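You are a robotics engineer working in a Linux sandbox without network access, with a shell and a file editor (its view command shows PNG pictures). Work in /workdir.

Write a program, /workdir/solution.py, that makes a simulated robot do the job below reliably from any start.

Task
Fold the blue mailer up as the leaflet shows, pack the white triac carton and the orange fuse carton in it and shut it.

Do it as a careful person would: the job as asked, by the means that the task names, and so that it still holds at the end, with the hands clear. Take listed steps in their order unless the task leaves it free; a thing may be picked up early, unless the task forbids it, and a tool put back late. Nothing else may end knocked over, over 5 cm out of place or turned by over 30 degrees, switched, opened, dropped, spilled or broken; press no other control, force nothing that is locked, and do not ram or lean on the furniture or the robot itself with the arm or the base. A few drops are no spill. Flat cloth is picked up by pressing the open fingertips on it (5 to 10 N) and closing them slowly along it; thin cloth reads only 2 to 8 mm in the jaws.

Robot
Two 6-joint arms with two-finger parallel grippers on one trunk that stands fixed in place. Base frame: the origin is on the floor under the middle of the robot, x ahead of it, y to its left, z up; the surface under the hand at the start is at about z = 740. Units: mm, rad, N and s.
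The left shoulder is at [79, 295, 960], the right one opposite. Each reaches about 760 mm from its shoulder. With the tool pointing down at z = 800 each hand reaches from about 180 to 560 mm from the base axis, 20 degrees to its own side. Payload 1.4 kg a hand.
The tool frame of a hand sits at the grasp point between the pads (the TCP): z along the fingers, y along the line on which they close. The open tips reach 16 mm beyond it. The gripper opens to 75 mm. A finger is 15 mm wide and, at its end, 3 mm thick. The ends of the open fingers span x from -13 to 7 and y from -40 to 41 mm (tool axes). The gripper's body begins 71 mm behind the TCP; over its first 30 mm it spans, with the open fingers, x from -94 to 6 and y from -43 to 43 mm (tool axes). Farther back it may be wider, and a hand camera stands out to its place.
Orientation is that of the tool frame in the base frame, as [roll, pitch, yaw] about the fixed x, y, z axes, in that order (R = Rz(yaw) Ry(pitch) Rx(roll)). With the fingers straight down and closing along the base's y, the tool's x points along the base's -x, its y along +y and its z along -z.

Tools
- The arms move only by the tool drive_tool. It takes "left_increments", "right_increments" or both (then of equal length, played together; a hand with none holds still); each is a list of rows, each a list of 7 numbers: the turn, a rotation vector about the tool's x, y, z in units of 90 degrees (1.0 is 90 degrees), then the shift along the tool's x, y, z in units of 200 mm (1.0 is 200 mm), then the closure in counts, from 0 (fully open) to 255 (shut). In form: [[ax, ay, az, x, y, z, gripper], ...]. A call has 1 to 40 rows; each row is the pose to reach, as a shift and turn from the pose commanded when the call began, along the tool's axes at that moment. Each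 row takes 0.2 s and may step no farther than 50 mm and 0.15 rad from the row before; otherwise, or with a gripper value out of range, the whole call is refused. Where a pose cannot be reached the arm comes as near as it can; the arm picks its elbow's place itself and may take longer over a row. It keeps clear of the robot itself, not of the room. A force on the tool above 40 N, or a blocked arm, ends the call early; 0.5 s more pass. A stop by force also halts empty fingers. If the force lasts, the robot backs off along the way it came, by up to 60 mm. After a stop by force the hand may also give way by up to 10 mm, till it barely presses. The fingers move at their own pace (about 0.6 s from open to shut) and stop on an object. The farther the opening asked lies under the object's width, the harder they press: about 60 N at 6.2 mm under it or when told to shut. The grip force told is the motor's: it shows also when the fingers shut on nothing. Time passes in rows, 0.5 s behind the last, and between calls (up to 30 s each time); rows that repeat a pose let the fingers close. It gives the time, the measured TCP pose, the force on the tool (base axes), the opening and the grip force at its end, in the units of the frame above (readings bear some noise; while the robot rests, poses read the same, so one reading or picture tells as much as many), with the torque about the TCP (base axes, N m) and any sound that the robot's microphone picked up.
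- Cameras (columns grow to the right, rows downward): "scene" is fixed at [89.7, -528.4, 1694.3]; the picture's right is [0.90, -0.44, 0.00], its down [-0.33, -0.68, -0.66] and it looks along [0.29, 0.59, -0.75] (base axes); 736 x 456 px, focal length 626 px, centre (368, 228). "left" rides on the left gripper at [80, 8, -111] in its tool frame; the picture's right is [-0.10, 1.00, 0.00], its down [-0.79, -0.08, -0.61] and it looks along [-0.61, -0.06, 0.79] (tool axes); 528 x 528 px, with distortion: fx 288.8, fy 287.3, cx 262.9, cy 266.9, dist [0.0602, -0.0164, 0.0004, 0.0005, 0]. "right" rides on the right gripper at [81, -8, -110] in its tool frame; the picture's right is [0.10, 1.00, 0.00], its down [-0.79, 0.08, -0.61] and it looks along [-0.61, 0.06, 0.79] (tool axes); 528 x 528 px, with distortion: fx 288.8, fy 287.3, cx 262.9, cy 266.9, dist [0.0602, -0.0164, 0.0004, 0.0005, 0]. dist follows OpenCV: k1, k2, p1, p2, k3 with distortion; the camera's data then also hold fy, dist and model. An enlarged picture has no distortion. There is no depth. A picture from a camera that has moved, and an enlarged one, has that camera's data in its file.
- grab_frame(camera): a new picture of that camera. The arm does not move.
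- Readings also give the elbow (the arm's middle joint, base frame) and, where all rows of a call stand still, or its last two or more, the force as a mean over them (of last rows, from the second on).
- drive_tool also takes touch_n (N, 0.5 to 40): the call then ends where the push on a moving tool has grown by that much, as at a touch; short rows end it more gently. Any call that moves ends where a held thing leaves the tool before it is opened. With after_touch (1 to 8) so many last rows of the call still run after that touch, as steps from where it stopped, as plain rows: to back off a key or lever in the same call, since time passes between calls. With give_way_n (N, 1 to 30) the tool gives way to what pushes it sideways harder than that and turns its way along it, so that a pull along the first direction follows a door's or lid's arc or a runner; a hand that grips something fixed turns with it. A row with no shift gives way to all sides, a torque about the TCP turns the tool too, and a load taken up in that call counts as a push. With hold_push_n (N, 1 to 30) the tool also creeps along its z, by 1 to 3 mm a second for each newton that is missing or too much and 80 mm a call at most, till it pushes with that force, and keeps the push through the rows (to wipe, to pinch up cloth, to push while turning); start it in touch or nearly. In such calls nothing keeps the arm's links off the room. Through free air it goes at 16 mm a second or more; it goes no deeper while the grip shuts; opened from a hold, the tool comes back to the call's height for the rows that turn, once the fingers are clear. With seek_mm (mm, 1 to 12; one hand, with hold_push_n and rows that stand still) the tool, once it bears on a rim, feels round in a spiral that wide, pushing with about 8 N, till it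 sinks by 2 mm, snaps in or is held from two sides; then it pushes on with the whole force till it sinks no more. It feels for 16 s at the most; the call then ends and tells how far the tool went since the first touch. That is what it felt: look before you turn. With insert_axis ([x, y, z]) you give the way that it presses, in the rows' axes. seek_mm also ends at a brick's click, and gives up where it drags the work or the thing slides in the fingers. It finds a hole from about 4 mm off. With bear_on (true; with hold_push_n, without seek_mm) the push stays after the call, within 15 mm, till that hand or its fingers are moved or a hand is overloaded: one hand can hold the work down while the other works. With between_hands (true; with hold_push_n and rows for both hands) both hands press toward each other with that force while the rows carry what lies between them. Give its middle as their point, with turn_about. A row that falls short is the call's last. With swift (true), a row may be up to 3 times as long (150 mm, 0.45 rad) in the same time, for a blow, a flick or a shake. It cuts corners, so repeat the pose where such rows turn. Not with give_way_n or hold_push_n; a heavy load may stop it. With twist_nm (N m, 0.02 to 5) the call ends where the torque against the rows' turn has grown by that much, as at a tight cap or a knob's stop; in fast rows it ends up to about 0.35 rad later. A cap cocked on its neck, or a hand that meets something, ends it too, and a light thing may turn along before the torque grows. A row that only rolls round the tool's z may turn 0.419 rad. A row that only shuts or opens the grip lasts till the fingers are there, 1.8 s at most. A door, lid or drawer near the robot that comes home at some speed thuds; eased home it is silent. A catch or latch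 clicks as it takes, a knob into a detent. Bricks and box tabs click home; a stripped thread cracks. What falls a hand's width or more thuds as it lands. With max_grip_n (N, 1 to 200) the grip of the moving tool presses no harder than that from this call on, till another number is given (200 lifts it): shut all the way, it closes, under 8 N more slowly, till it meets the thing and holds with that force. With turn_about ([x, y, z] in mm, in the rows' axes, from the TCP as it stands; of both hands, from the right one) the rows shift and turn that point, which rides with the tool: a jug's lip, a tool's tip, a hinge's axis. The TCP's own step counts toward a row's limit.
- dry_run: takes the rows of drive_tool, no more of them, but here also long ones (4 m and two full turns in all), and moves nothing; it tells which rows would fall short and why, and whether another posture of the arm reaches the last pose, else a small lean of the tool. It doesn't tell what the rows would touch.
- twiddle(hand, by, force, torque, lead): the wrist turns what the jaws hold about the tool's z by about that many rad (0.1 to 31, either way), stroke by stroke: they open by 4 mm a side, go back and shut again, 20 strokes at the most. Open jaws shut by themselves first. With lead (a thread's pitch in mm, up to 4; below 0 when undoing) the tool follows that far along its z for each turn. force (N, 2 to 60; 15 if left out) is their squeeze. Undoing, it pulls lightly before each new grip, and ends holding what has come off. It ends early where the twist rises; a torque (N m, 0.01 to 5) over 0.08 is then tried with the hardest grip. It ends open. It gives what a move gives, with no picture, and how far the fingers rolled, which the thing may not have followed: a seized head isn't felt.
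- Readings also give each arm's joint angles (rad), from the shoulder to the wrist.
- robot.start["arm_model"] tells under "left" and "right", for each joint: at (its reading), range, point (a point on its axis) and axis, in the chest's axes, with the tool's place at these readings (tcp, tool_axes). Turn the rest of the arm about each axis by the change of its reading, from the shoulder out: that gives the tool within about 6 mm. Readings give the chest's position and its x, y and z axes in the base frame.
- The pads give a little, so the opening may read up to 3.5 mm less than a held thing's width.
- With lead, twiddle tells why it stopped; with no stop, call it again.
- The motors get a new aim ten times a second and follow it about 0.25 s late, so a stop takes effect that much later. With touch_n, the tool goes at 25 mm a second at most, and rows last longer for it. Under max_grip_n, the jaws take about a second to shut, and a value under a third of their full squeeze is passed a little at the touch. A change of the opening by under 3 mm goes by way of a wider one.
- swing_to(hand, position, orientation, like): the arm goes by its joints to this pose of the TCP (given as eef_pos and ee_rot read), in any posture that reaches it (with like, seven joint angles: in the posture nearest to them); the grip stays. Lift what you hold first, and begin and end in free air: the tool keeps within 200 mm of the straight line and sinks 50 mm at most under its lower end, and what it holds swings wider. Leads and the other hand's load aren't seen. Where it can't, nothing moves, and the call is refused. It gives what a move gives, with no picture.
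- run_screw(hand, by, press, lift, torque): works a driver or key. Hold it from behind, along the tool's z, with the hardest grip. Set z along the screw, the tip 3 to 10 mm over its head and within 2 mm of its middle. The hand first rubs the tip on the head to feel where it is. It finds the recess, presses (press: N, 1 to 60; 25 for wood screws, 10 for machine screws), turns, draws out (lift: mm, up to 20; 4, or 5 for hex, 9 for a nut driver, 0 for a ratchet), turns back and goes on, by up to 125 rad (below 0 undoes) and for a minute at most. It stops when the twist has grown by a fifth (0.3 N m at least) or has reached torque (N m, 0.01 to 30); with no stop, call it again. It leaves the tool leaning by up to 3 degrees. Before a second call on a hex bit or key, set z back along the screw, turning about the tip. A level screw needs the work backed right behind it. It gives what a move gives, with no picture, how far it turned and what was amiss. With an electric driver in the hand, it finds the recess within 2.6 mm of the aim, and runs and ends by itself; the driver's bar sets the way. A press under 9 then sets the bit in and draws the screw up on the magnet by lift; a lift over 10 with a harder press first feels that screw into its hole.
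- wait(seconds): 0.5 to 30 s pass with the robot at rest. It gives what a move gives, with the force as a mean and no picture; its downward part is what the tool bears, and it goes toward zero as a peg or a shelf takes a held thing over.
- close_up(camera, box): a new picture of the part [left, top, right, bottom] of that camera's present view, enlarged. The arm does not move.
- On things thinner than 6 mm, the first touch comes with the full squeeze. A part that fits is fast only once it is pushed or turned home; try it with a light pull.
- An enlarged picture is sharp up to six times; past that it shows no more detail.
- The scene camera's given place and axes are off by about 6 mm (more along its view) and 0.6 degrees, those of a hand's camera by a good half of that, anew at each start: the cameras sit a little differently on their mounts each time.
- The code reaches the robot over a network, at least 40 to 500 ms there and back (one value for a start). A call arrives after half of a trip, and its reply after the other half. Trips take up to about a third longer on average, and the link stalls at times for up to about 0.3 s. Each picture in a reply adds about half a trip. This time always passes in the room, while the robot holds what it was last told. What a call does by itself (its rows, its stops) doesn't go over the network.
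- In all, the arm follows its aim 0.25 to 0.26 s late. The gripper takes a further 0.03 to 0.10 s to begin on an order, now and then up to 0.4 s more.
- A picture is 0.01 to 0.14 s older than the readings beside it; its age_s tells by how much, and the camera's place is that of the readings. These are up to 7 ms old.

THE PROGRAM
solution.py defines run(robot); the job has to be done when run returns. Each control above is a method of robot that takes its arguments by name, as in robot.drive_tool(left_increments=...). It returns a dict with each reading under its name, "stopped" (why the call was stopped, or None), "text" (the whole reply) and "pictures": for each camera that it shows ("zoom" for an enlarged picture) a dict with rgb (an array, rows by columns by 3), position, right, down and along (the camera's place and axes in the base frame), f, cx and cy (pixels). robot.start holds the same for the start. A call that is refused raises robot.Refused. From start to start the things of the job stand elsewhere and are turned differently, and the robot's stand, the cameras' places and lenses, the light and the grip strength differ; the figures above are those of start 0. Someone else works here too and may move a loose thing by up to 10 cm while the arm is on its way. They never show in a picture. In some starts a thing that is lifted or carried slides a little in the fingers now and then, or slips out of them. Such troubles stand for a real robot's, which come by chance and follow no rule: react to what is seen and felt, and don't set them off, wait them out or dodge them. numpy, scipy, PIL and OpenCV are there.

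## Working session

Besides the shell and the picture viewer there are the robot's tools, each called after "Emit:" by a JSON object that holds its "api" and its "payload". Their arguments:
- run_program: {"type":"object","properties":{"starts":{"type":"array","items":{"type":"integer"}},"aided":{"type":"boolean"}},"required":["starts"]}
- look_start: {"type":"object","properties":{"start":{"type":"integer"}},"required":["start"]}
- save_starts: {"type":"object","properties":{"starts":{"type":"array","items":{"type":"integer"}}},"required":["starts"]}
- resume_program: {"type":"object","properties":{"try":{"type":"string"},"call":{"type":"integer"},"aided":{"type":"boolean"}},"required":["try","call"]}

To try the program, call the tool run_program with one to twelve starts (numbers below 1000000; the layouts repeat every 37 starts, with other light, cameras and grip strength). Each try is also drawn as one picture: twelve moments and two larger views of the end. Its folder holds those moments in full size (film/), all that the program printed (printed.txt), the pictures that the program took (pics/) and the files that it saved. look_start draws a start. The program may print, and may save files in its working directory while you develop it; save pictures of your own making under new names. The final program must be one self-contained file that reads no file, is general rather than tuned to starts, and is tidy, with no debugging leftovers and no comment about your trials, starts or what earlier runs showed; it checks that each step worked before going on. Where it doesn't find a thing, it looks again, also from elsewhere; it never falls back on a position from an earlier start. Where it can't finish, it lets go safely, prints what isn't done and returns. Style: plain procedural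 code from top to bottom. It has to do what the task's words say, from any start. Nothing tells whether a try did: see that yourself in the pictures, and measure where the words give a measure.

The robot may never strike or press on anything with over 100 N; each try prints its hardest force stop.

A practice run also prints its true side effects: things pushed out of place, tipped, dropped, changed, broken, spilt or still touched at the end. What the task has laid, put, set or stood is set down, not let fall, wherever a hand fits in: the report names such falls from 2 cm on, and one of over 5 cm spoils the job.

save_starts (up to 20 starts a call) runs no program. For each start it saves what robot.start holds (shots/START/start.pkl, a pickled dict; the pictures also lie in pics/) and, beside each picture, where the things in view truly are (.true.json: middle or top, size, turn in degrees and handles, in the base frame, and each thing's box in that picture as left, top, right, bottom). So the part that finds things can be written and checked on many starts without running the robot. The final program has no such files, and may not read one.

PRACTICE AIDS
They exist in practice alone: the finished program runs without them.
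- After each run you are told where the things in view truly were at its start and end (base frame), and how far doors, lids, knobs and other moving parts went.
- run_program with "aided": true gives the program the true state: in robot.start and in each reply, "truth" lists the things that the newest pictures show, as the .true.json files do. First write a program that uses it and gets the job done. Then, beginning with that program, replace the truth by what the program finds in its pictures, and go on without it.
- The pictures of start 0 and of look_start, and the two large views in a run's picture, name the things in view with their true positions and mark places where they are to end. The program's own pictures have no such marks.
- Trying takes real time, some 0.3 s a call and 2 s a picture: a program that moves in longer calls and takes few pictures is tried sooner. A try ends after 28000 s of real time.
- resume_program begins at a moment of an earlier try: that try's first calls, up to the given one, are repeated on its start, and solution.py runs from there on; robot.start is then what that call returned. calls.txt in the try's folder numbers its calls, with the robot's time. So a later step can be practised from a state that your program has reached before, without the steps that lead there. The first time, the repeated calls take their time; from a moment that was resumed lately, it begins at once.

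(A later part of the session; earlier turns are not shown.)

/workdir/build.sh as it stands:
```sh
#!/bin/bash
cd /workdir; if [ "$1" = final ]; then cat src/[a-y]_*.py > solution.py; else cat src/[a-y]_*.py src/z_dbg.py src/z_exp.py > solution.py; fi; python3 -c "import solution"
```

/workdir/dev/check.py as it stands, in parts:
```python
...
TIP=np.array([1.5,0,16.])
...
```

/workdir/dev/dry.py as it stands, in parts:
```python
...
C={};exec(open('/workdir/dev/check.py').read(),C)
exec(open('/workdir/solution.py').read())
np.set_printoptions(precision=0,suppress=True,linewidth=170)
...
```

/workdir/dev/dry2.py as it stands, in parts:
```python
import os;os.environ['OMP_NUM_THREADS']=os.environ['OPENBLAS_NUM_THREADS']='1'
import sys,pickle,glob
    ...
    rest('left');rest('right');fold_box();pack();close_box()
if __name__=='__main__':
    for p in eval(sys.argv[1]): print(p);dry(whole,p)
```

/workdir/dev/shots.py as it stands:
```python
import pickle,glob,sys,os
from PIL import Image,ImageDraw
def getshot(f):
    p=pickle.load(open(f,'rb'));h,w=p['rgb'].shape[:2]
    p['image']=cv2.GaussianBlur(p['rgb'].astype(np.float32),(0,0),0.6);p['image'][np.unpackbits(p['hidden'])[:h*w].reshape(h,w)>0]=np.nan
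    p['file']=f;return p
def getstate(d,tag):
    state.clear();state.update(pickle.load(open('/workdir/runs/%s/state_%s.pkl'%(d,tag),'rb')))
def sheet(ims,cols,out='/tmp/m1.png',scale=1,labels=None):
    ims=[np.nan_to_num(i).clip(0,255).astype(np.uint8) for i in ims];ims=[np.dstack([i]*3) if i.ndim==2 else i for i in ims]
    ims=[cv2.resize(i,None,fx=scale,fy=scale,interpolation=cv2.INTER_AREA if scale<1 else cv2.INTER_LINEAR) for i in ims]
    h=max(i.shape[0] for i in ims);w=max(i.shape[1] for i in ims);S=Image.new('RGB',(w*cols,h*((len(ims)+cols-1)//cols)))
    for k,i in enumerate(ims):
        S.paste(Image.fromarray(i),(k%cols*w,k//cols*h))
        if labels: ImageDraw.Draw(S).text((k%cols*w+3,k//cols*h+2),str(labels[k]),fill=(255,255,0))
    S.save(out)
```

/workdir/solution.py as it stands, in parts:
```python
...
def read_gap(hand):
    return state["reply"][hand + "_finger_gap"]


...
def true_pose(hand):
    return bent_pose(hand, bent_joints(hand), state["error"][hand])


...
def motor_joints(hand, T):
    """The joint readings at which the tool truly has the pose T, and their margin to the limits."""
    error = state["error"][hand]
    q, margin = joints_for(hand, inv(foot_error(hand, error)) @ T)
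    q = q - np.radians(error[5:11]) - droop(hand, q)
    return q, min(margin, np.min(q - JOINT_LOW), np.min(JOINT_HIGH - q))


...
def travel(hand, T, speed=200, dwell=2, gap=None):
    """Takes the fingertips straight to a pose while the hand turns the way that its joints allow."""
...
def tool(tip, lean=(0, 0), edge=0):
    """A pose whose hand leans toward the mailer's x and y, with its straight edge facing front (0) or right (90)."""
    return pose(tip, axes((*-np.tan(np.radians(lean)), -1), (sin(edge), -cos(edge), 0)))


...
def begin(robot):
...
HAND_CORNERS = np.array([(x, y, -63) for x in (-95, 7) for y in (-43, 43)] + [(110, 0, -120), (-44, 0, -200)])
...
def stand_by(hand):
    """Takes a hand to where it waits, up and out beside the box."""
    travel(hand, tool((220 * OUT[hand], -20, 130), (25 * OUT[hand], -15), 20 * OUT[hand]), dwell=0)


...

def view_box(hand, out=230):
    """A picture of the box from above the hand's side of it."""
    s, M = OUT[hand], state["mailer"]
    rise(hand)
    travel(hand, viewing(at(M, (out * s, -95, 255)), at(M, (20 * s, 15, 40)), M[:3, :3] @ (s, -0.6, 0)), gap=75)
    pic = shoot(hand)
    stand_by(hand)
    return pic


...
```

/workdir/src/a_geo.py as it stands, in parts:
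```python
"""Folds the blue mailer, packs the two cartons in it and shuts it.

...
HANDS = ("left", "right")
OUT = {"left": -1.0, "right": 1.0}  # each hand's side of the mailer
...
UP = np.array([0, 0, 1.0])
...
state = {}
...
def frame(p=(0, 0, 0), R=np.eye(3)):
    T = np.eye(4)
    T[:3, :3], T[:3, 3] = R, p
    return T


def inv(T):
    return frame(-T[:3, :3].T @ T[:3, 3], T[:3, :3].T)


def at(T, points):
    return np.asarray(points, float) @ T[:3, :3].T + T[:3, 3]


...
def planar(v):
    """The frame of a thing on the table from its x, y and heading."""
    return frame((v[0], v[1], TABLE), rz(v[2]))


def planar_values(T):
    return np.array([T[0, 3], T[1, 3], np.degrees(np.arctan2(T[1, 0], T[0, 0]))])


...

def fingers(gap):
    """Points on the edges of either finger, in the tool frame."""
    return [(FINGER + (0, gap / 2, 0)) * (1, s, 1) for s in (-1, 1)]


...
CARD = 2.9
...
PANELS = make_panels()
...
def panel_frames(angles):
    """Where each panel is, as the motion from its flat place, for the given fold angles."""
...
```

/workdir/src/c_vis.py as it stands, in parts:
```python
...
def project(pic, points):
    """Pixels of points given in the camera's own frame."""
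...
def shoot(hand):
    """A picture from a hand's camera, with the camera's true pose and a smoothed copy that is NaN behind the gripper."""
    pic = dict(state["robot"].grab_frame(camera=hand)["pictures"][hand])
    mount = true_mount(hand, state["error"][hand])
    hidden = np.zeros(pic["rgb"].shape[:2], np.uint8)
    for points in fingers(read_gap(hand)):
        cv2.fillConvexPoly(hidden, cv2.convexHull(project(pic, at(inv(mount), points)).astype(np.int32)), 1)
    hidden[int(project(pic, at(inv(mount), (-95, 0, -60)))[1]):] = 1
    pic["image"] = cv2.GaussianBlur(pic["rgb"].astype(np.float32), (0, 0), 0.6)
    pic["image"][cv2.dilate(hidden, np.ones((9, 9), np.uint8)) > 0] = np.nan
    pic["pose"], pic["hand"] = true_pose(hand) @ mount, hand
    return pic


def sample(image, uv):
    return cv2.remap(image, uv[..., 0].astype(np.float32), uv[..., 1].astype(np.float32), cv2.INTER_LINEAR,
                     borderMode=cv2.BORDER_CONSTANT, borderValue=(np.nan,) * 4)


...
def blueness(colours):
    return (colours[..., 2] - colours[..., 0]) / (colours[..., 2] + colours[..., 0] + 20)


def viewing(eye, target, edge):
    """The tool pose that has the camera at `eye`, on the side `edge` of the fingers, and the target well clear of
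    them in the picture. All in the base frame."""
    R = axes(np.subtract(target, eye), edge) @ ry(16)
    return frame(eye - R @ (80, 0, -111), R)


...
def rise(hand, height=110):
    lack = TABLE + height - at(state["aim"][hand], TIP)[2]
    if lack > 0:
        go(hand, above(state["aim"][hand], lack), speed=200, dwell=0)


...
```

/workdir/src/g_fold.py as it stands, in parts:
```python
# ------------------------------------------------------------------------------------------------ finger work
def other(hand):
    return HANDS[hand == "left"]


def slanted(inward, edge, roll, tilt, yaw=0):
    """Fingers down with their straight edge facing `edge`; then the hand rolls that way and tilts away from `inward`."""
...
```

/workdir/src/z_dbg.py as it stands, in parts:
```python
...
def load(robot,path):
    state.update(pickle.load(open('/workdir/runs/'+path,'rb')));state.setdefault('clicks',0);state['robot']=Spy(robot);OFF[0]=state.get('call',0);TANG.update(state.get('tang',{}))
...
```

View /tmp/m1.png

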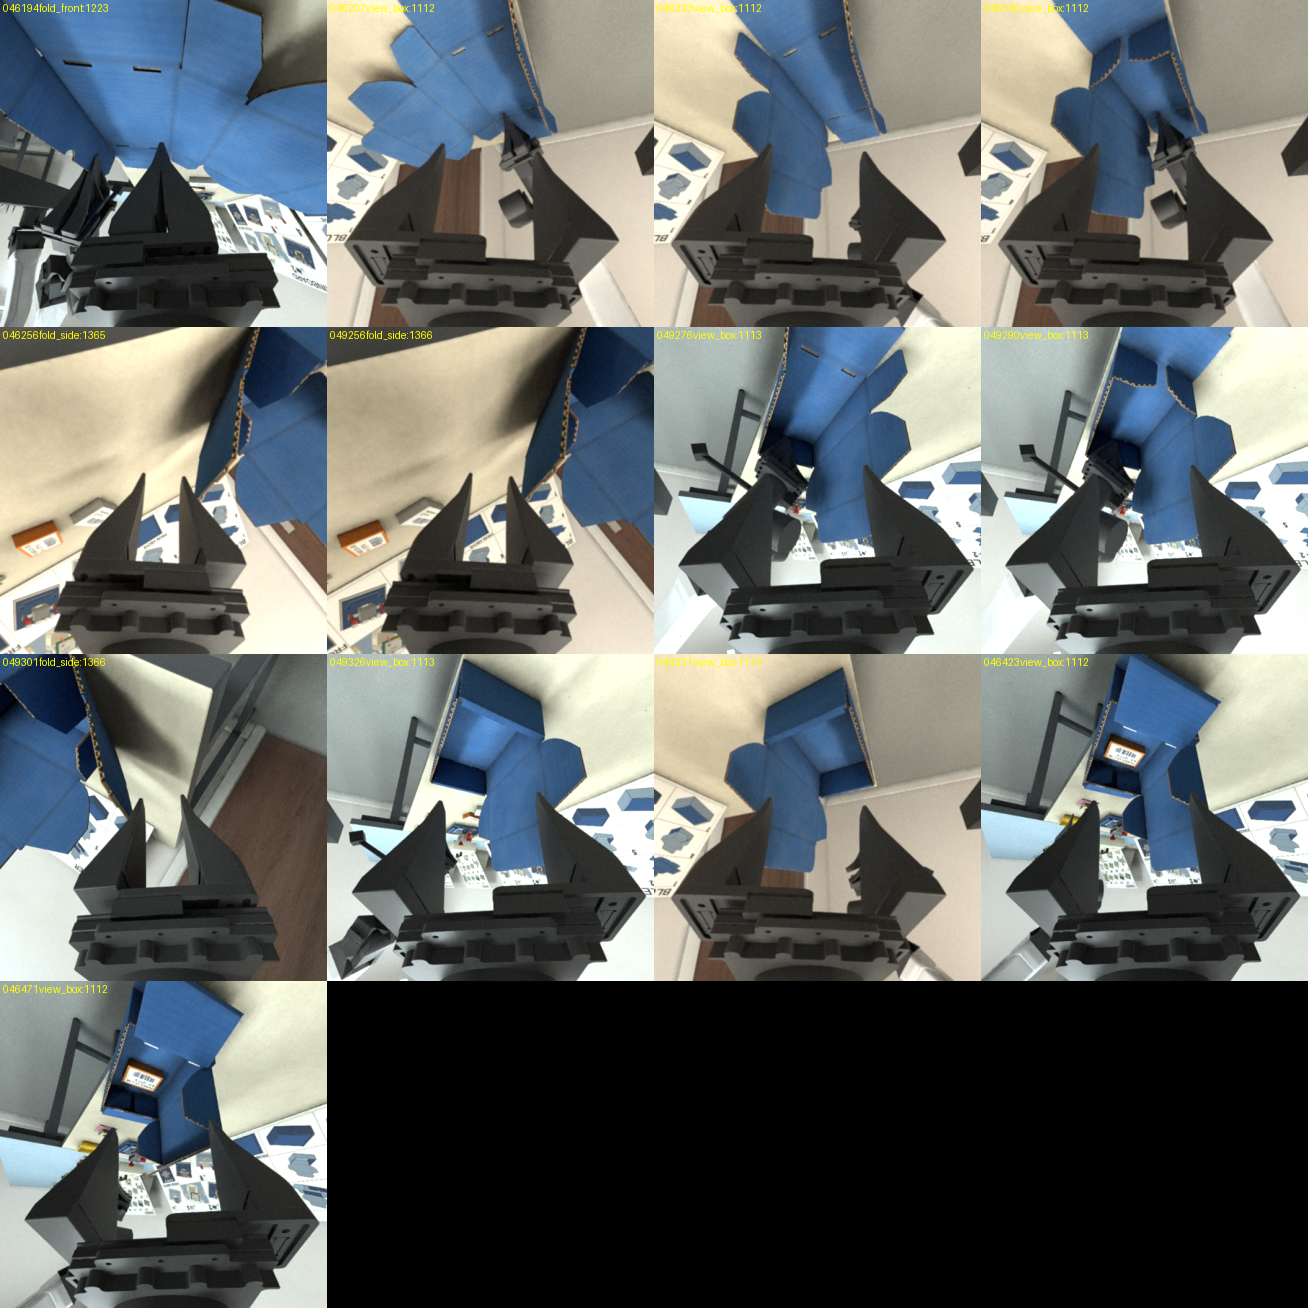

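```bash
cd /workdir; sed -n 17,58p runs/046_start17/printed.txt | cut -c1-170; cat > src/f_box.py <<'E'


# ------------------------------------------------------------------------------------------------ seeing the box
def dense_outline(corners):
    """A panel's outline with its corners and a point about every 5 mm."""
    corners = np.c_[corners, np.zeros(len(corners))]
    return np.vstack([np.linspace(a, b, int(np.linalg.norm(b - a) / 5) + 1, endpoint=False)
                      for a, b in zip(corners, np.roll(corners, -1, 0))])


OUTLINES = {name: dense_outline(panel[3]) for name, panel in PANELS.items()}
CREASES = list(PANELS)[1:]


def outlines_in(pic, shape):
    """Pixels on the outline of each panel's near face. A shape is the mailer's x, y, heading and fold angles."""
    seen, points = inv(pic["pose"]) @ planar(shape), []
    for name, F in panel_frames(dict(zip(CREASES, shape[3:]))).items():
        F = seen @ F
        points.append(at(F, OUTLINES[name] + CARD * UP * (F[:3, 2] @ F[:3, 3] < 0)))
    return np.split(project(pic, np.vstack(points)), np.cumsum([len(p) for p in points[:-1]]))


def closed(mask):
    return cv2.morphologyEx(np.uint8(mask), cv2.MORPH_CLOSE, np.ones((7, 7), np.uint8))


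def silhouette(pic, outlines):
    mask = np.zeros(pic["rgb"].shape[:2], np.uint8)
    for outline in outlines:
        cv2.fillPoly(mask, [np.int32(np.clip(outline, -3000, 3000) * 8)], 1, shift=3)
    return closed(mask)


def distances(mask):
    return cv2.distanceTransform(np.uint8(mask == 0), cv2.DIST_L2, 5)


def card_in(pic):
    """Which pixels show blue card, and which show something else than card or a hand."""
    hidden, seen = np.uint8(np.isnan(pic["image"][..., 0])), inv(pic["pose"]) @ pic["other hand"]
    for finger in fingers(pic["other gap"]):
        points = at(seen, np.vstack([finger, HAND_CORNERS[:4]]))
        if points[:, 2].min() > 20:
            cv2.fillConvexPoly(hidden, cv2.convexHull(np.int32(project(pic, points))), 1)
    card = closed(cv2.medianBlur(np.uint8(blueness(pic["image"]) > 0.2), 3)) > 0
    return card & (hidden == 0), ~card & (hidden == 0)


def fit_shape(pic, expected, leeway):
    """The shape near the expected one whose outline fits the picture, and the share of that outline which does."""
    card, plain = card_in(pic)
    vote = np.float32(plain) - np.float32(card)
    outside = cv2.GaussianBlur(distances(card) - distances(plain) + 0.5 * -vote - 0.4, (0, 0), 0.7)
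    known = distances(~card & ~plain) * np.pad(np.ones(np.subtract(card.shape, 6), np.float32), 3)

    def cost(shape):
        return np.sum(vote * silhouette(pic, outlines_in(pic, shape))) + 12 * np.sum(((shape - expected) / leeway) ** 2)

    shape, loose = expected, np.flatnonzero(leeway > 4)
    for step in (4, 2, 1, 2, 1, 0.5, 0.25):
        for k in loose:
            tries = [shape + step * n * min(leeway[k], 12) * np.eye(len(shape))[k] for n in (0, -1, 1, -2, 2)]
            shape = min(tries, key=cost)
    for scale in (5, 3, 1.5, 1):
        outlines = outlines_in(pic, shape)
        pixels = np.vstack(outlines)[None]
        rim = (sample(distances(silhouette(pic, outlines) == 0), pixels)[0] < 1.6) & (sample(known, pixels)[0] > 3)
        if rim.sum() < 60:
            return expected, 0.0

        def misses(v):
            across = np.nan_to_num(sample(outside, np.vstack(outlines_in(pic, v))[None, rim])[0]) / scale
            return np.r_[np.sign(across) * np.sqrt(np.log1p(across ** 2)), (v - expected) / leeway]

        fit = least_squares(misses, shape, jac=lambda v: np.transpose(
            [(misses(v + d) - misses(v - d)) / 0.5 for d in 0.25 * np.eye(len(v))]), max_nfev=5)
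        shape = fit.x
    return shape, np.mean(np.abs(fit.fun[:rim.sum()]) < 1.27)


def measure(pic, folded):
    """Updates the mailer's place and fold angles from a picture; `folded` gives the angles that the panels just
    worked on should have. Tells whether the mailer was seen."""
    angles = {**state["angles"], **folded}
    expected = np.r_[planar_values(state["mailer"]), [angles.get(name, 0.0) for name in CREASES]]
    shape, agreement = fit_shape(pic, expected, np.r_[20, 20, 6, [15 if name in folded else 2 for name in CREASES]])
    if agreement > 0.6:
        state["mailer"], state["angles"] = planar(shape), dict(zip(CREASES, shape[3:]))
    return agreement > 0.6


def require(condition, complaint):
    if not condition:
        raise RuntimeError(complaint)


def stand_by(hand):
    """Takes a hand to where it waits, up and out beside the box."""
    travel(hand, tool((220 * OUT[hand], -20, 130), (25 * OUT[hand], -15), 20 * OUT[hand]), dwell=0)


def view_box(hand, out=230):
    """A picture of the box from above the hand's side of it."""
    s, M = OUT[hand], state["mailer"]
    rise(hand)
    travel(hand, viewing(at(M, (out * s, -95, 255)), at(M, (20 * s, 15, 40)), M[:3, :3] @ (s, -0.6, 0)), gap=75)
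    pic = shoot(hand)
    stand_by(hand)
    return pic


def look(hand, expected):
    measure(view_box(hand), expected)
E
python3 - <<'E'
p='/workdir/src/c_vis.py';s=open(p).read()
s=s.replace('''    pic["pose"], pic["hand"] = true_pose(hand) @ mount, hand
''','''    pic["pose"], pic["hand"] = true_pose(hand) @ mount, hand
    pic["other hand"], pic["other gap"] = true_pose(other(hand)), read_gap(other(hand))
''')
open(p,'w').write(s)
p='/workdir/src/g_fold.py';s=open(p).read()
s=s.replace('''def other(hand):
    return HANDS[hand == "left"]


''','')
open(p,'w').write(s)
p='/workdir/src/a_geo.py';s=open(p).read()
s=s.replace('''def fingers(gap):''','''def other(hand):
    return HANDS[hand == "left"]


def fingers(gap):''')
open(p,'w').write(s)
E
./build.sh final; cat > dev/track.py <<'E'
import os;os.environ['OMP_NUM_THREADS']=os.environ['OPENBLAS_NUM_THREADS']='1'
exec(open('/workdir/solution.py').read());exec(open('/workdir/dev/shots.py').read())
import time
np.set_printoptions(precision=1,suppress=True,linewidth=200)
def true_shape(p):
    t=p['tang'];M=p['offset']@planar(t['blue mailer'][[0,1,3]])
    return np.r_[planar_values(M),[t.get(n,0) for n in CREASES]]
def overlay(p,shape):
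    im=np.clip(p['rgb']*1.2,0,255).astype(np.uint8).copy();card,plain=card_in(p);im[~card&~plain]//=2
    for o in outlines_in(p,shape): cv2.polylines(im,[np.int32(np.clip(o,-3000,3000)*8)],True,(255,60,0),1,cv2.LINE_AA,3)
    return im
def prep(f):
    p=getshot(f);p.setdefault('other hand',frame((0,0,5000)));p.setdefault('other gap',0);return p
if __name__=='__main__':
    rng=np.random.default_rng(0);ims=[]
    for f in sys.argv[2:]:
        p=prep(f)
        if p.get('offset') is None or 'view_box' not in p['where']: continue
        t=true_shape(p);e=t.copy();e[:3]+=rng.uniform(-1,1,3)*np.array([1,1,0.3])*float(sys.argv[1]);e[3:]+=rng.normal(0,1.5,len(t)-3)
        t0=time.time();s,a=fit_shape(p,e,np.r_[20,20,6,np.full(len(t)-3,2.)]);d=s-t
        print(f[5:8],f[-7:-4],p['hand'][0],'agree %.2f'%a,(e-t)[:3],'->',d[:3],' '.join('%s%+.0f'%(n.replace('left ','L').replace('right ','R'),v) for n,v in zip(CREASES,d[3:]) if abs(v)>3),'%.1fs'%(time.time()-t0));ims.append(overlay(p,s)[:400])
    sheet(ims[:12],4,scale=0.62)
E
python3 dev/track.py 10 runs/046_start17/shot2[0-4]*.pkl runs/049_start17/shot*.pkl runs/046_start17/shot{275,324,329,341,364,367,395,423,471}.pkl
```

```text
fold_front:1212 #179 l [-46  89  75] off [-1 -1  1] F [ 0  0 -1] g0.0 
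press_down:1166 #180 l [-44  90  17] off [1 0 1] F [0 0 0] g0.0 
press_down:1167 #181 l [-47  82   0] off [-2 -8 -4] F [  0   0 -24] g0.0 
scoop:1183 #182 r [  70 -109   66] off [0 0 0] F [ 0  0 -1] g60.1 
scoop:1184 #183 r [  72 -102   14] off [ 1 -1  0] F [0 0 1] g60.1 
scoop:1185 #184 r [ 74 -86   3] off [ 3  2 -2] F [0 3 0] g60.4 
scoop:1186 #185 r [ 74 -86  13] off [ 3  2 -3] F [0 3 1] g60.1 blue[408, 123, 745, -88, 3] back=3
scoop:1187 #186 r [ 69 -85  29] off [2 4 1] F [0 2 1] g60.1 blue[408, 123, 746, -88, 5] back=5
scoop:1188 #187 r [ 68 -86  25] off [ 1 -8 -6] F [1 2 1] g60.1 
fold_front:1215 #188 r [ 61  -4 132] off [-4 -7 -1] F [2 1 1] g60.1 blue[431, 123, 787, -88, 52] back=52 front=5 Louter=3
fold_front:1216 #189 r [ 61 -10 129] off [-1 -2 -3] F [1 0 1] g2.3 blue[436, 123, 790, -87, 60] back=59 front=10
fold_front:1219 #190 r [ 61 -58  76] off [-1  0 -2] F [ 3 -1 -1] g2.3 blue[413, 122, 765, -88, 24] back=24 front=44 Router=2
draw_back:1172 #191 l [-44  87  31] off [ 1 -3 -3] F [0 0 1] g0.0 
fold_front:1221 #192 l [-76  50  69] off [-1  0 -1] F [0 0 0] g0.0 
fold_front:1222 #193 r [ 61 -62  33] off [-1  0 -1] F [ 2 -1 -1] g2.3 blue[408, 123, 742, -88, 0] front=79 Louter=1
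press_down:1166 #195 l [-67  30  16] off [-1  0  0] F [ 1  0 -1] g0.0 
press_down:1167 #196 l [-70  24   1] off [-4 -6 -3] F [  0   0 -25] g0.0 
fold_front:1227 #197 r [ 60 -29  20] off [-2 -1  1] F [1 1 0] g2.6 front=143 LfrontE=-16 RfrontE=-16 Router=0
fold_front:1231 #198 r [ 59 -28  18] off [-3 -1  1] F [ 1  2 -2] g2.6 front=146 LfrontE=-25 RfrontE=-20
fold_front:1231 #199 r [ 59 -28  17] off [-3 -1  0] F [ 0  2 -4] g2.6 LfrontE=-28
fold_front:1233 #201 r [ 60 -54  36] off [-2  3  2] F [-1  0 -3] g2.3 blue[410, 122, 743, -87, 1] front=89 LfrontE=-14 RfrontE=-10
fold_front:1234 #202 r [ 61 -53  36] off [-1  3  2] F [-1  0 -3] g40.3 blue[410, 122, 741, -87, 0] front=88
fold_front:1236 #203 r [ 99 -56 108] off [-1  0  0] F [0 0 0] g40.3 
fold_front:1238 #204 l [-69  18   0] off [ -3 -12  -4] F [  1   1 -27] g0.0 
view_box:1110 #205 r [ 99 -57 109] off [ 0  0 -1] F [0 0 0] g40.3 
view_box:1111 #206 r [114 -30 188] off [ 1  0 -1] F [0 0 0] g74.9 
stand_by:1100 #208 r [221 -22 130] off [ 1 -2  0] F [0 0 0] g74.9 
fold_back:1252 #209 r [191  57 110] off [ 1 -3  0] F [0 0 0] g50.2 
fold_back:1253 #210 r [146 159  62] off [1 0 1] F [ 0 -1  0] g50.2 
fold_back:1254 #211 r [ 99 158  50] off [-1 -1  1] F [-1  1  0] g50.2 
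fold_back:1255 #212 r [121  61 101] off [ 5  1 -6] F [-1 -2  0] g50.2 back=66 Rwing=13
fold_back:1256 #213 r [121  78  98] off [ 5 -5 -4] F [-1 -1  1] g2.0 back=72 lid=6 Rwing=1
fold_back:1267 #214 r [121  80  97] off [ 6 -3 -6] F [-1  0 -2] g2.0 back=71 lid=8
fold_back:1269 #215 l [-199  -32  118] off [ 1 -2 -2] F [0 0 2] g0.0 
fold_back:1270 #216 r [115 -26  64] off [0 4 7] F [ -3   2 -13] g2.3 blue[398, 129, 741, -85, 0] RbackE=-4 Rwing=-9
fold_back:1272 #217 r [104 -19  55] off [-11  11  26] F [ -2   2 -14] g2.3 blue[405, 143, 741, -82, 0] LbackE=-16 lid=6 RbackE=-16 Rwing=-6
fold_back:1274 #219 r [117  52 103] off [ 2 -3 -3] F [0 0 1] g2.0 blue[404, 129, 744, -86, 1] lid=0 RbackE=-13 Rwing=1
fold_back:1275 #220 r [116  51 103] off [ 1 -3 -3] F [1 0 1] g40.3 blue[404, 128, 741, -86, 0]
fold_back:1276 #221 r [166  55 137] off [-1  1 -1] F [0 0 1] g40.3 LbackE=-13
view_box:1111 #222 r [111 -33 186] off [-2 -3 -2] F [1 0 2] g74.9 
stand_by:1100 #224 r [219 -21 130] off [-1 -1  0] F [0 0 0] g74.9 
SAVED walls call 224 t 492.7
046 207 r agree 0.84 [ 2.7 -4.6 -2.8] -> [1.2 2.1 0.2] Lback ear-4 Rback ear-4 Router-4 0.4s
046 223 r agree 0.87 [-1.5 -9.4 -2.3] -> [ 0.9  1.9 -0.5] back+14 lid+4 Rback ear+4 Rwing+3 0.4s
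046 245 r agree 0.84 [ 8.7 -2.8  0.4] -> [ 1.5  2.  -0.3] Louter-4 0.3s
049 276 l agree 0.80 [ 5.9 -5.4 -2.7] -> [ 3.2 -3.8  1.4] front+3 Lwing-5 Router+3 0.4s
049 290 l agree 0.82 [ 9.  -0.8  1.5] -> [ 1.  -3.2 -0. ] front+4 Lwing-3 0.4s
049 326 l agree 0.89 [9.5 7.8 1.9] -> [ 1.2 -2.  -0. ] front+5 Rfront ear-3 0.4s
049 331 r agree 0.81 [ 8.6 -8.7  2. ] -> [ 5.4  2.5 -2.3] Louter+3 Lwing+4 Router+4 0.4s
046 275 l agree 0.89 [6.4 2.5 2.8] -> [ 6.5 -2.4  1.3] back+4 Louter-3 Lwing-3 Rwing+4 0.4s
046 324 l agree 0.45 [ 4.1  8.9 -2.2] -> [ 6.8 13.6  0.7] Lfront ear-4 Router-3 0.3s
046 329 r agree 0.76 [7.6 6.2 1. ] -> [ 1.2  0.5 -0.1] Louter-5 Rwing+4 0.5sTraceback (most recent call last):
  File "/workdir/dev/track.py", line 17, in <module>
    p=prep(f)
  File "/workdir/dev/track.py", line 13, in prep
    p=getshot(f);p.setdefault('other hand',frame((0,0,5000)));p.setdefault('other gap',0);return p
  File "<string>", line 4, in getshot
FileNotFoundError: [Errno 2] No such file or directory: 'runs/046_start17/shot341.pkl'
```

```bash
cd /workdir; python3 dev/track.py 10 runs/046_start17/shot2[0-4]*.pkl runs/049_start17/shot*.pkl runs/046_start17/shot{275,324,329}.pkl runs/046_start17/shot4[2-7]*.pkl | tail -2; grep -n "def measure" -A4 src/z_dbg.py | head -3; sed -n 58,81p runs/046_start17/printed.txt | cut -c1-170
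```

```text
046 471 l agree 0.69 [-8.2 -2.1  2.2] -> [ 1.4 -0.8  0.2] front+4 flap+4 0.4s
046 474 r agree 0.60 [ 5.8 -8.1  0.5] -> [ 6.2 -0.8 -3.2] lid+4 Ltop-5 0.3s
77:def measure(pics,expected):
78-    state['angles'].update(expected)
79-    if 'blue mailer' not in [t['name'] for t in LASTTRUTH[0]]: peek()
SAVED walls call 224 t 492.7
hold_floor:1285 #225 l [-153   -6   96] off [-1  0  2] F [ 1  1 -2] g0.0 
press_down:1166 #226 l [-68  18  11] off [ 1 -1 -2] F [-1 -1  2] g0.0 back=88
press_down:1167 #227 l [-68  11  -3] off [ -6 -11  -7] F [  1   1 -26] g0.0 blue[406, 126, 741, -87, 0]
fold_ear:1305 #228 r [168 103  47] off [ 1 -1  0] F [0 0 0] g0.0 
fold_ear:1306 #229 r [115 103  23] off [-2 -1  1] F [1 0 0] g0.0 
fold_ear:1307 #230 r [59 37 27] off [1 4 2] F [0 0 0] g0.0 back=81 RbackE=148
fold_ear:1309 #231 r [116  19  23] off [ 0 -3 -2] F [0 0 0] g0.0 RbackE=83
fold_ear:1310 #232 r [151  20  68] off [ 1 -1 -2] F [0 0 0] g0.0 
fold_ear:1305 #233 r [171 -92  47] off [ 0 -2  0] F [1 0 0] g0.0 
fold_ear:1306 #234 r [122 -93  23] off [ 1 -3  0] F [0 0 0] g0.0 
fold_ear:1307 #235 r [ 59 -37  23] off [-1 -7 -2] F [ 0 -1  1] g0.0 front=78 RfrontE=156
fold_ear:1309 #236 r [115 -24  21] off [ 1 -3 -4] F [1 0 1] g0.0 RfrontE=88
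fold_ear:1310 #237 r [151 -24  68] off [ 2 -3 -2] F [-1  0 -1] g0.0 
square_walls:1322 #238 r [ 69 -87  42] off [-1 -2  0] F [ 3 -1  3] g0.0 
square_walls:1323 #239 r [ 70 -64  47] off [ 0 -4 -1] F [0 1 0] g0.0 front=92
square_walls:1324 #240 r [141 -86  83] off [ 1 -1  1] F [-1  1 -1] g0.0 front=88
square_walls:1326 #241 r [115 104 120] off [-3 -2  4] F [ 2 -1  1] g0.0 
square_walls:1327 #242 r [118  53 122] off [ 0  2 -3] F [ 0 -1  0] g0.0 back=92 lid=3 Rwing=5
square_walls:1328 #243 r [200  -2 108] off [ 0 -2 -2] F [0 0 1] g0.0 back=88 lid=1 Rwing=1
view_box:1111 #244 r [113 -32 187] off [-1 -2 -1] F [0 0 1] g74.9 
stand_by:1100 #246 r [219 -21 131] off [-1 -1  1] F [0 0 0] g74.9 
SAVED earsright call 246 t 542.4
scoop:1183 #247 r [211 -10  67] off [ 0 -2  2] F [ 0  1 -1] g60.1 
```

View /tmp/m1.png

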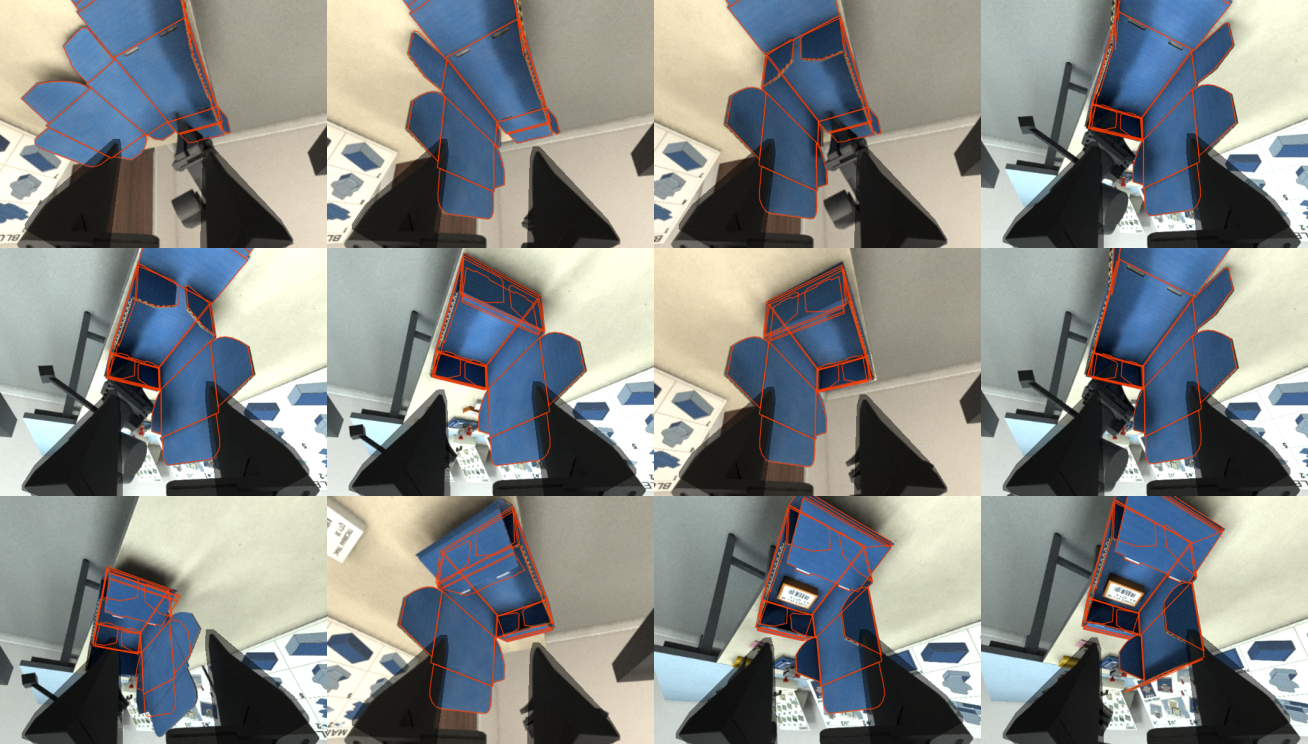

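```bash
cd /workdir; cat > /tmp/r.py <<'E'
exec(open('/workdir/solution.py').read());import pickle
class R: pass
r=R();r.start=pickle.load(open('/workdir/shots/0/start.pkl','rb'));begin(r)
np.set_printoptions(precision=0,suppress=True,linewidth=200)
for eye in ((230,-95,255),(200,-160,250),(180,-180,240),(220,-150,240),(200,-190,220)):
  for edge in ((1,-0.6,0),(1,-1,0),(0,0,1)):
    out=[]
    for place in ((364,128,-88),(378,124,-88),(412,115,-88)):
      M=planar(place)
      for hand in HANDS:
        s=OUT[hand];T=viewing(at(M,(eye[0]*s,*eye[1:])),at(M,(35*s,10,35)),M[:3,:3]@(edge[0]*s,*edge[1:]))
        q,m=motor_joints(hand,T);out.append('%s%.2f'%(hand[0],m))
    print(eye,edge,*out,'tip',at(inv(M)@T,TIP),'wrist',at(T,(-44,0,-166)))
E
python3 /tmp/r.py; sed -n 60,100p dev/check.py
```

```text
(230, -95, 255) (1, -0.6, 0) l0.67 r0.87 l0.68 r0.86 l0.70 r0.81 tip [116. -31. 182.] wrist [ 369.  -49. 1103.]
(230, -95, 255) (1, -1, 0) l0.57 r0.84 l0.58 r0.82 l0.58 r0.76 tip [125. -20. 180.] wrist [ 405.  -75. 1096.]
(230, -95, 255) (0, 0, 1) l0.53 r-0.79 l0.50 r-0.76 l0.47 r-0.68 tip [165. -60. 125.] wrist [ 277. -215.  913.]
(200, -160, 250) (1, -0.6, 0) l0.57 r0.98 l0.60 r0.99 l0.69 r1.00 tip [ 98. -76. 181.] wrist [ 272.   -6. 1095.]
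(200, -160, 250) (1, -1, 0) l0.68 r0.98 l0.72 r0.98 l0.82 r0.97 tip [106. -65. 183.] wrist [ 310.  -33. 1102.]
(200, -160, 250) (0, 0, 1) l0.11 r-0.95 l0.07 r-0.99 l0.01 r-1.08 tip [ 145. -103.  123.] wrist [ 187. -166.  903.]
(180, -180, 240) (1, -0.6, 0) l0.47 r0.99 l0.50 r1.00 l0.58 r1.04 tip [ 83. -88. 173.] wrist [ 241.   21. 1079.]
(180, -180, 240) (1, -1, 0) l0.56 r0.99 l0.60 r1.00 l0.69 r1.01 tip [ 92. -78. 177.] wrist [ 276.   -5. 1092.]
(180, -180, 240) (0, 0, 1) l-0.08 r-0.80 l-0.18 r-0.84 l-0.34 r-0.93 tip [ 130. -114.  116.] wrist [ 160. -136.  890.]
(220, -150, 240) (1, -0.6, 0) l0.57 r1.06 l0.60 r1.08 l0.69 r1.08 tip [111. -70. 178.] wrist [ 286.  -34. 1091.]
(220, -150, 240) (1, -1, 0) l0.70 r1.07 l0.74 r1.06 l0.84 r1.04 tip [120. -58. 178.] wrist [ 326.  -64. 1094.]
(220, -150, 240) (0, 0, 1) l0.28 r-1.08 l0.25 r-1.07 l0.19 r-1.00 tip [156. -95. 117.] wrist [ 207. -188.  889.]
(200, -190, 220) (1, -0.6, 0) l0.33 r0.98 l0.36 r0.98 l0.42 r0.99 tip [ 97. -98. 165.] wrist [ 221.   -5. 1064.]
(200, -190, 220) (1, -1, 0) l0.45 r0.96 l0.47 r0.97 l0.55 r1.01 tip [106. -86. 169.] wrist [ 261.  -34. 1079.]
(200, -190, 220) (0, 0, 1) l0.12 r-0.88 l0.02 r-0.92 l-0.12 r-0.99 tip [ 141. -118.  104.] wrist [ 159. -153.  861.]
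    fr=frames_for(angles);Mi=inv(M);key=(np.round(Tm,3).tobytes(),gap,id(fr),tuple(touch));known=key in _C
    if len(_C)>5000: _C.clear();known=False
    own=_C.setdefault(key,{})
    for pn,P in parts.items():
        Q=at(Mi,P[:,:3]);r=P[:,3]
        tipish=(gripper(gap)[0][:,2]>16-near) if pn=='finger' else np.zeros(len(P),bool)
        if pn=='wrist': against_panels(pn,Q,r,tipish,fr,touch,out)
        elif not known: against_panels(pn,Q,r,tipish,fr,touch,own)
        out[pn+'-table']=np.where(tipish,99,Q[:,2]-r-3).min()
        dx=P[:,0]-165;dz=P[:,2]-858
        out[pn+'-guard']=(np.where((dx>0)&(dz>0),np.hypot(dx,dz),np.maximum(dx,dz))-r*0.7).min()
    parts['caps']=caps;out.update(own)
    return out,parts,q
def apart(pa,pb):
    def d(A,B): return (cdist(A[:,:3],B[:,:3])-A[:,None,3]-B[None,:,3]).min()
    A=np.vstack([v for k,v in pa.items() if k!='caps'])[::2];B=np.vstack([v for k,v in pb.items() if k!='caps'])[::2]
    return min(d(A,B)-10,d(pa['caps'],pb['caps']))
def tool(hand,tip,out,front,spin,point=TIP):
    s=-SIDE[hand]
    z=-unit((s*np.tan(np.radians(out)),-np.tan(np.radians(front)),1))
    e=np.array([s*np.sin(np.radians(spin)),-np.cos(np.radians(spin)),0]);x=unit(e-z*(e@z))
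    R=np.array([x,np.cross(z,x),z]).T
    return frame(np.asarray(tip,float)-R@point,R)
PLACES=[frame((cx,cy,740),rz(yaw)) for cx,cy,yaw in ((370,70,-90),(392,70,-90),(370,135,-90),(392,135,-90))]
def worst(hands,angles,places=PLACES):
    """hands: list of (hand,Tm,gap,touch)"""
    W={}
    for M in places:
        ps=[]
        for hand,Tm,gap,touch in hands:
            o,p,q=clear(M,hand,Tm,gap,angles,touch);ps.append(p)
            for k,v in o.items(): W[hand[0]+':'+k]=min(W.get(hand[0]+':'+k,999),v)
        if len(ps)==2: W['arms']=min(W.get('arms',999),apart(*ps))
    return sorted(W.items(),key=lambda kv:kv[1])
def report(tag,hands,angles,n=3):
    print('%-14s'%tag,'  '.join('%s %.0f'%kv for kv in worst(hands,angles)[:n]))
def on(panel,x,y,angles,off=0):
    return at(panel_frames(angles)[panel],(x,y,-off))
def search(make,angles,x0,spread=(12,12,25),n=120,cap=18,pull=0.03,seed=0):
    rng=np.random.default_rng(seed);x0=np.array(x0,float)
    def f(x):
```

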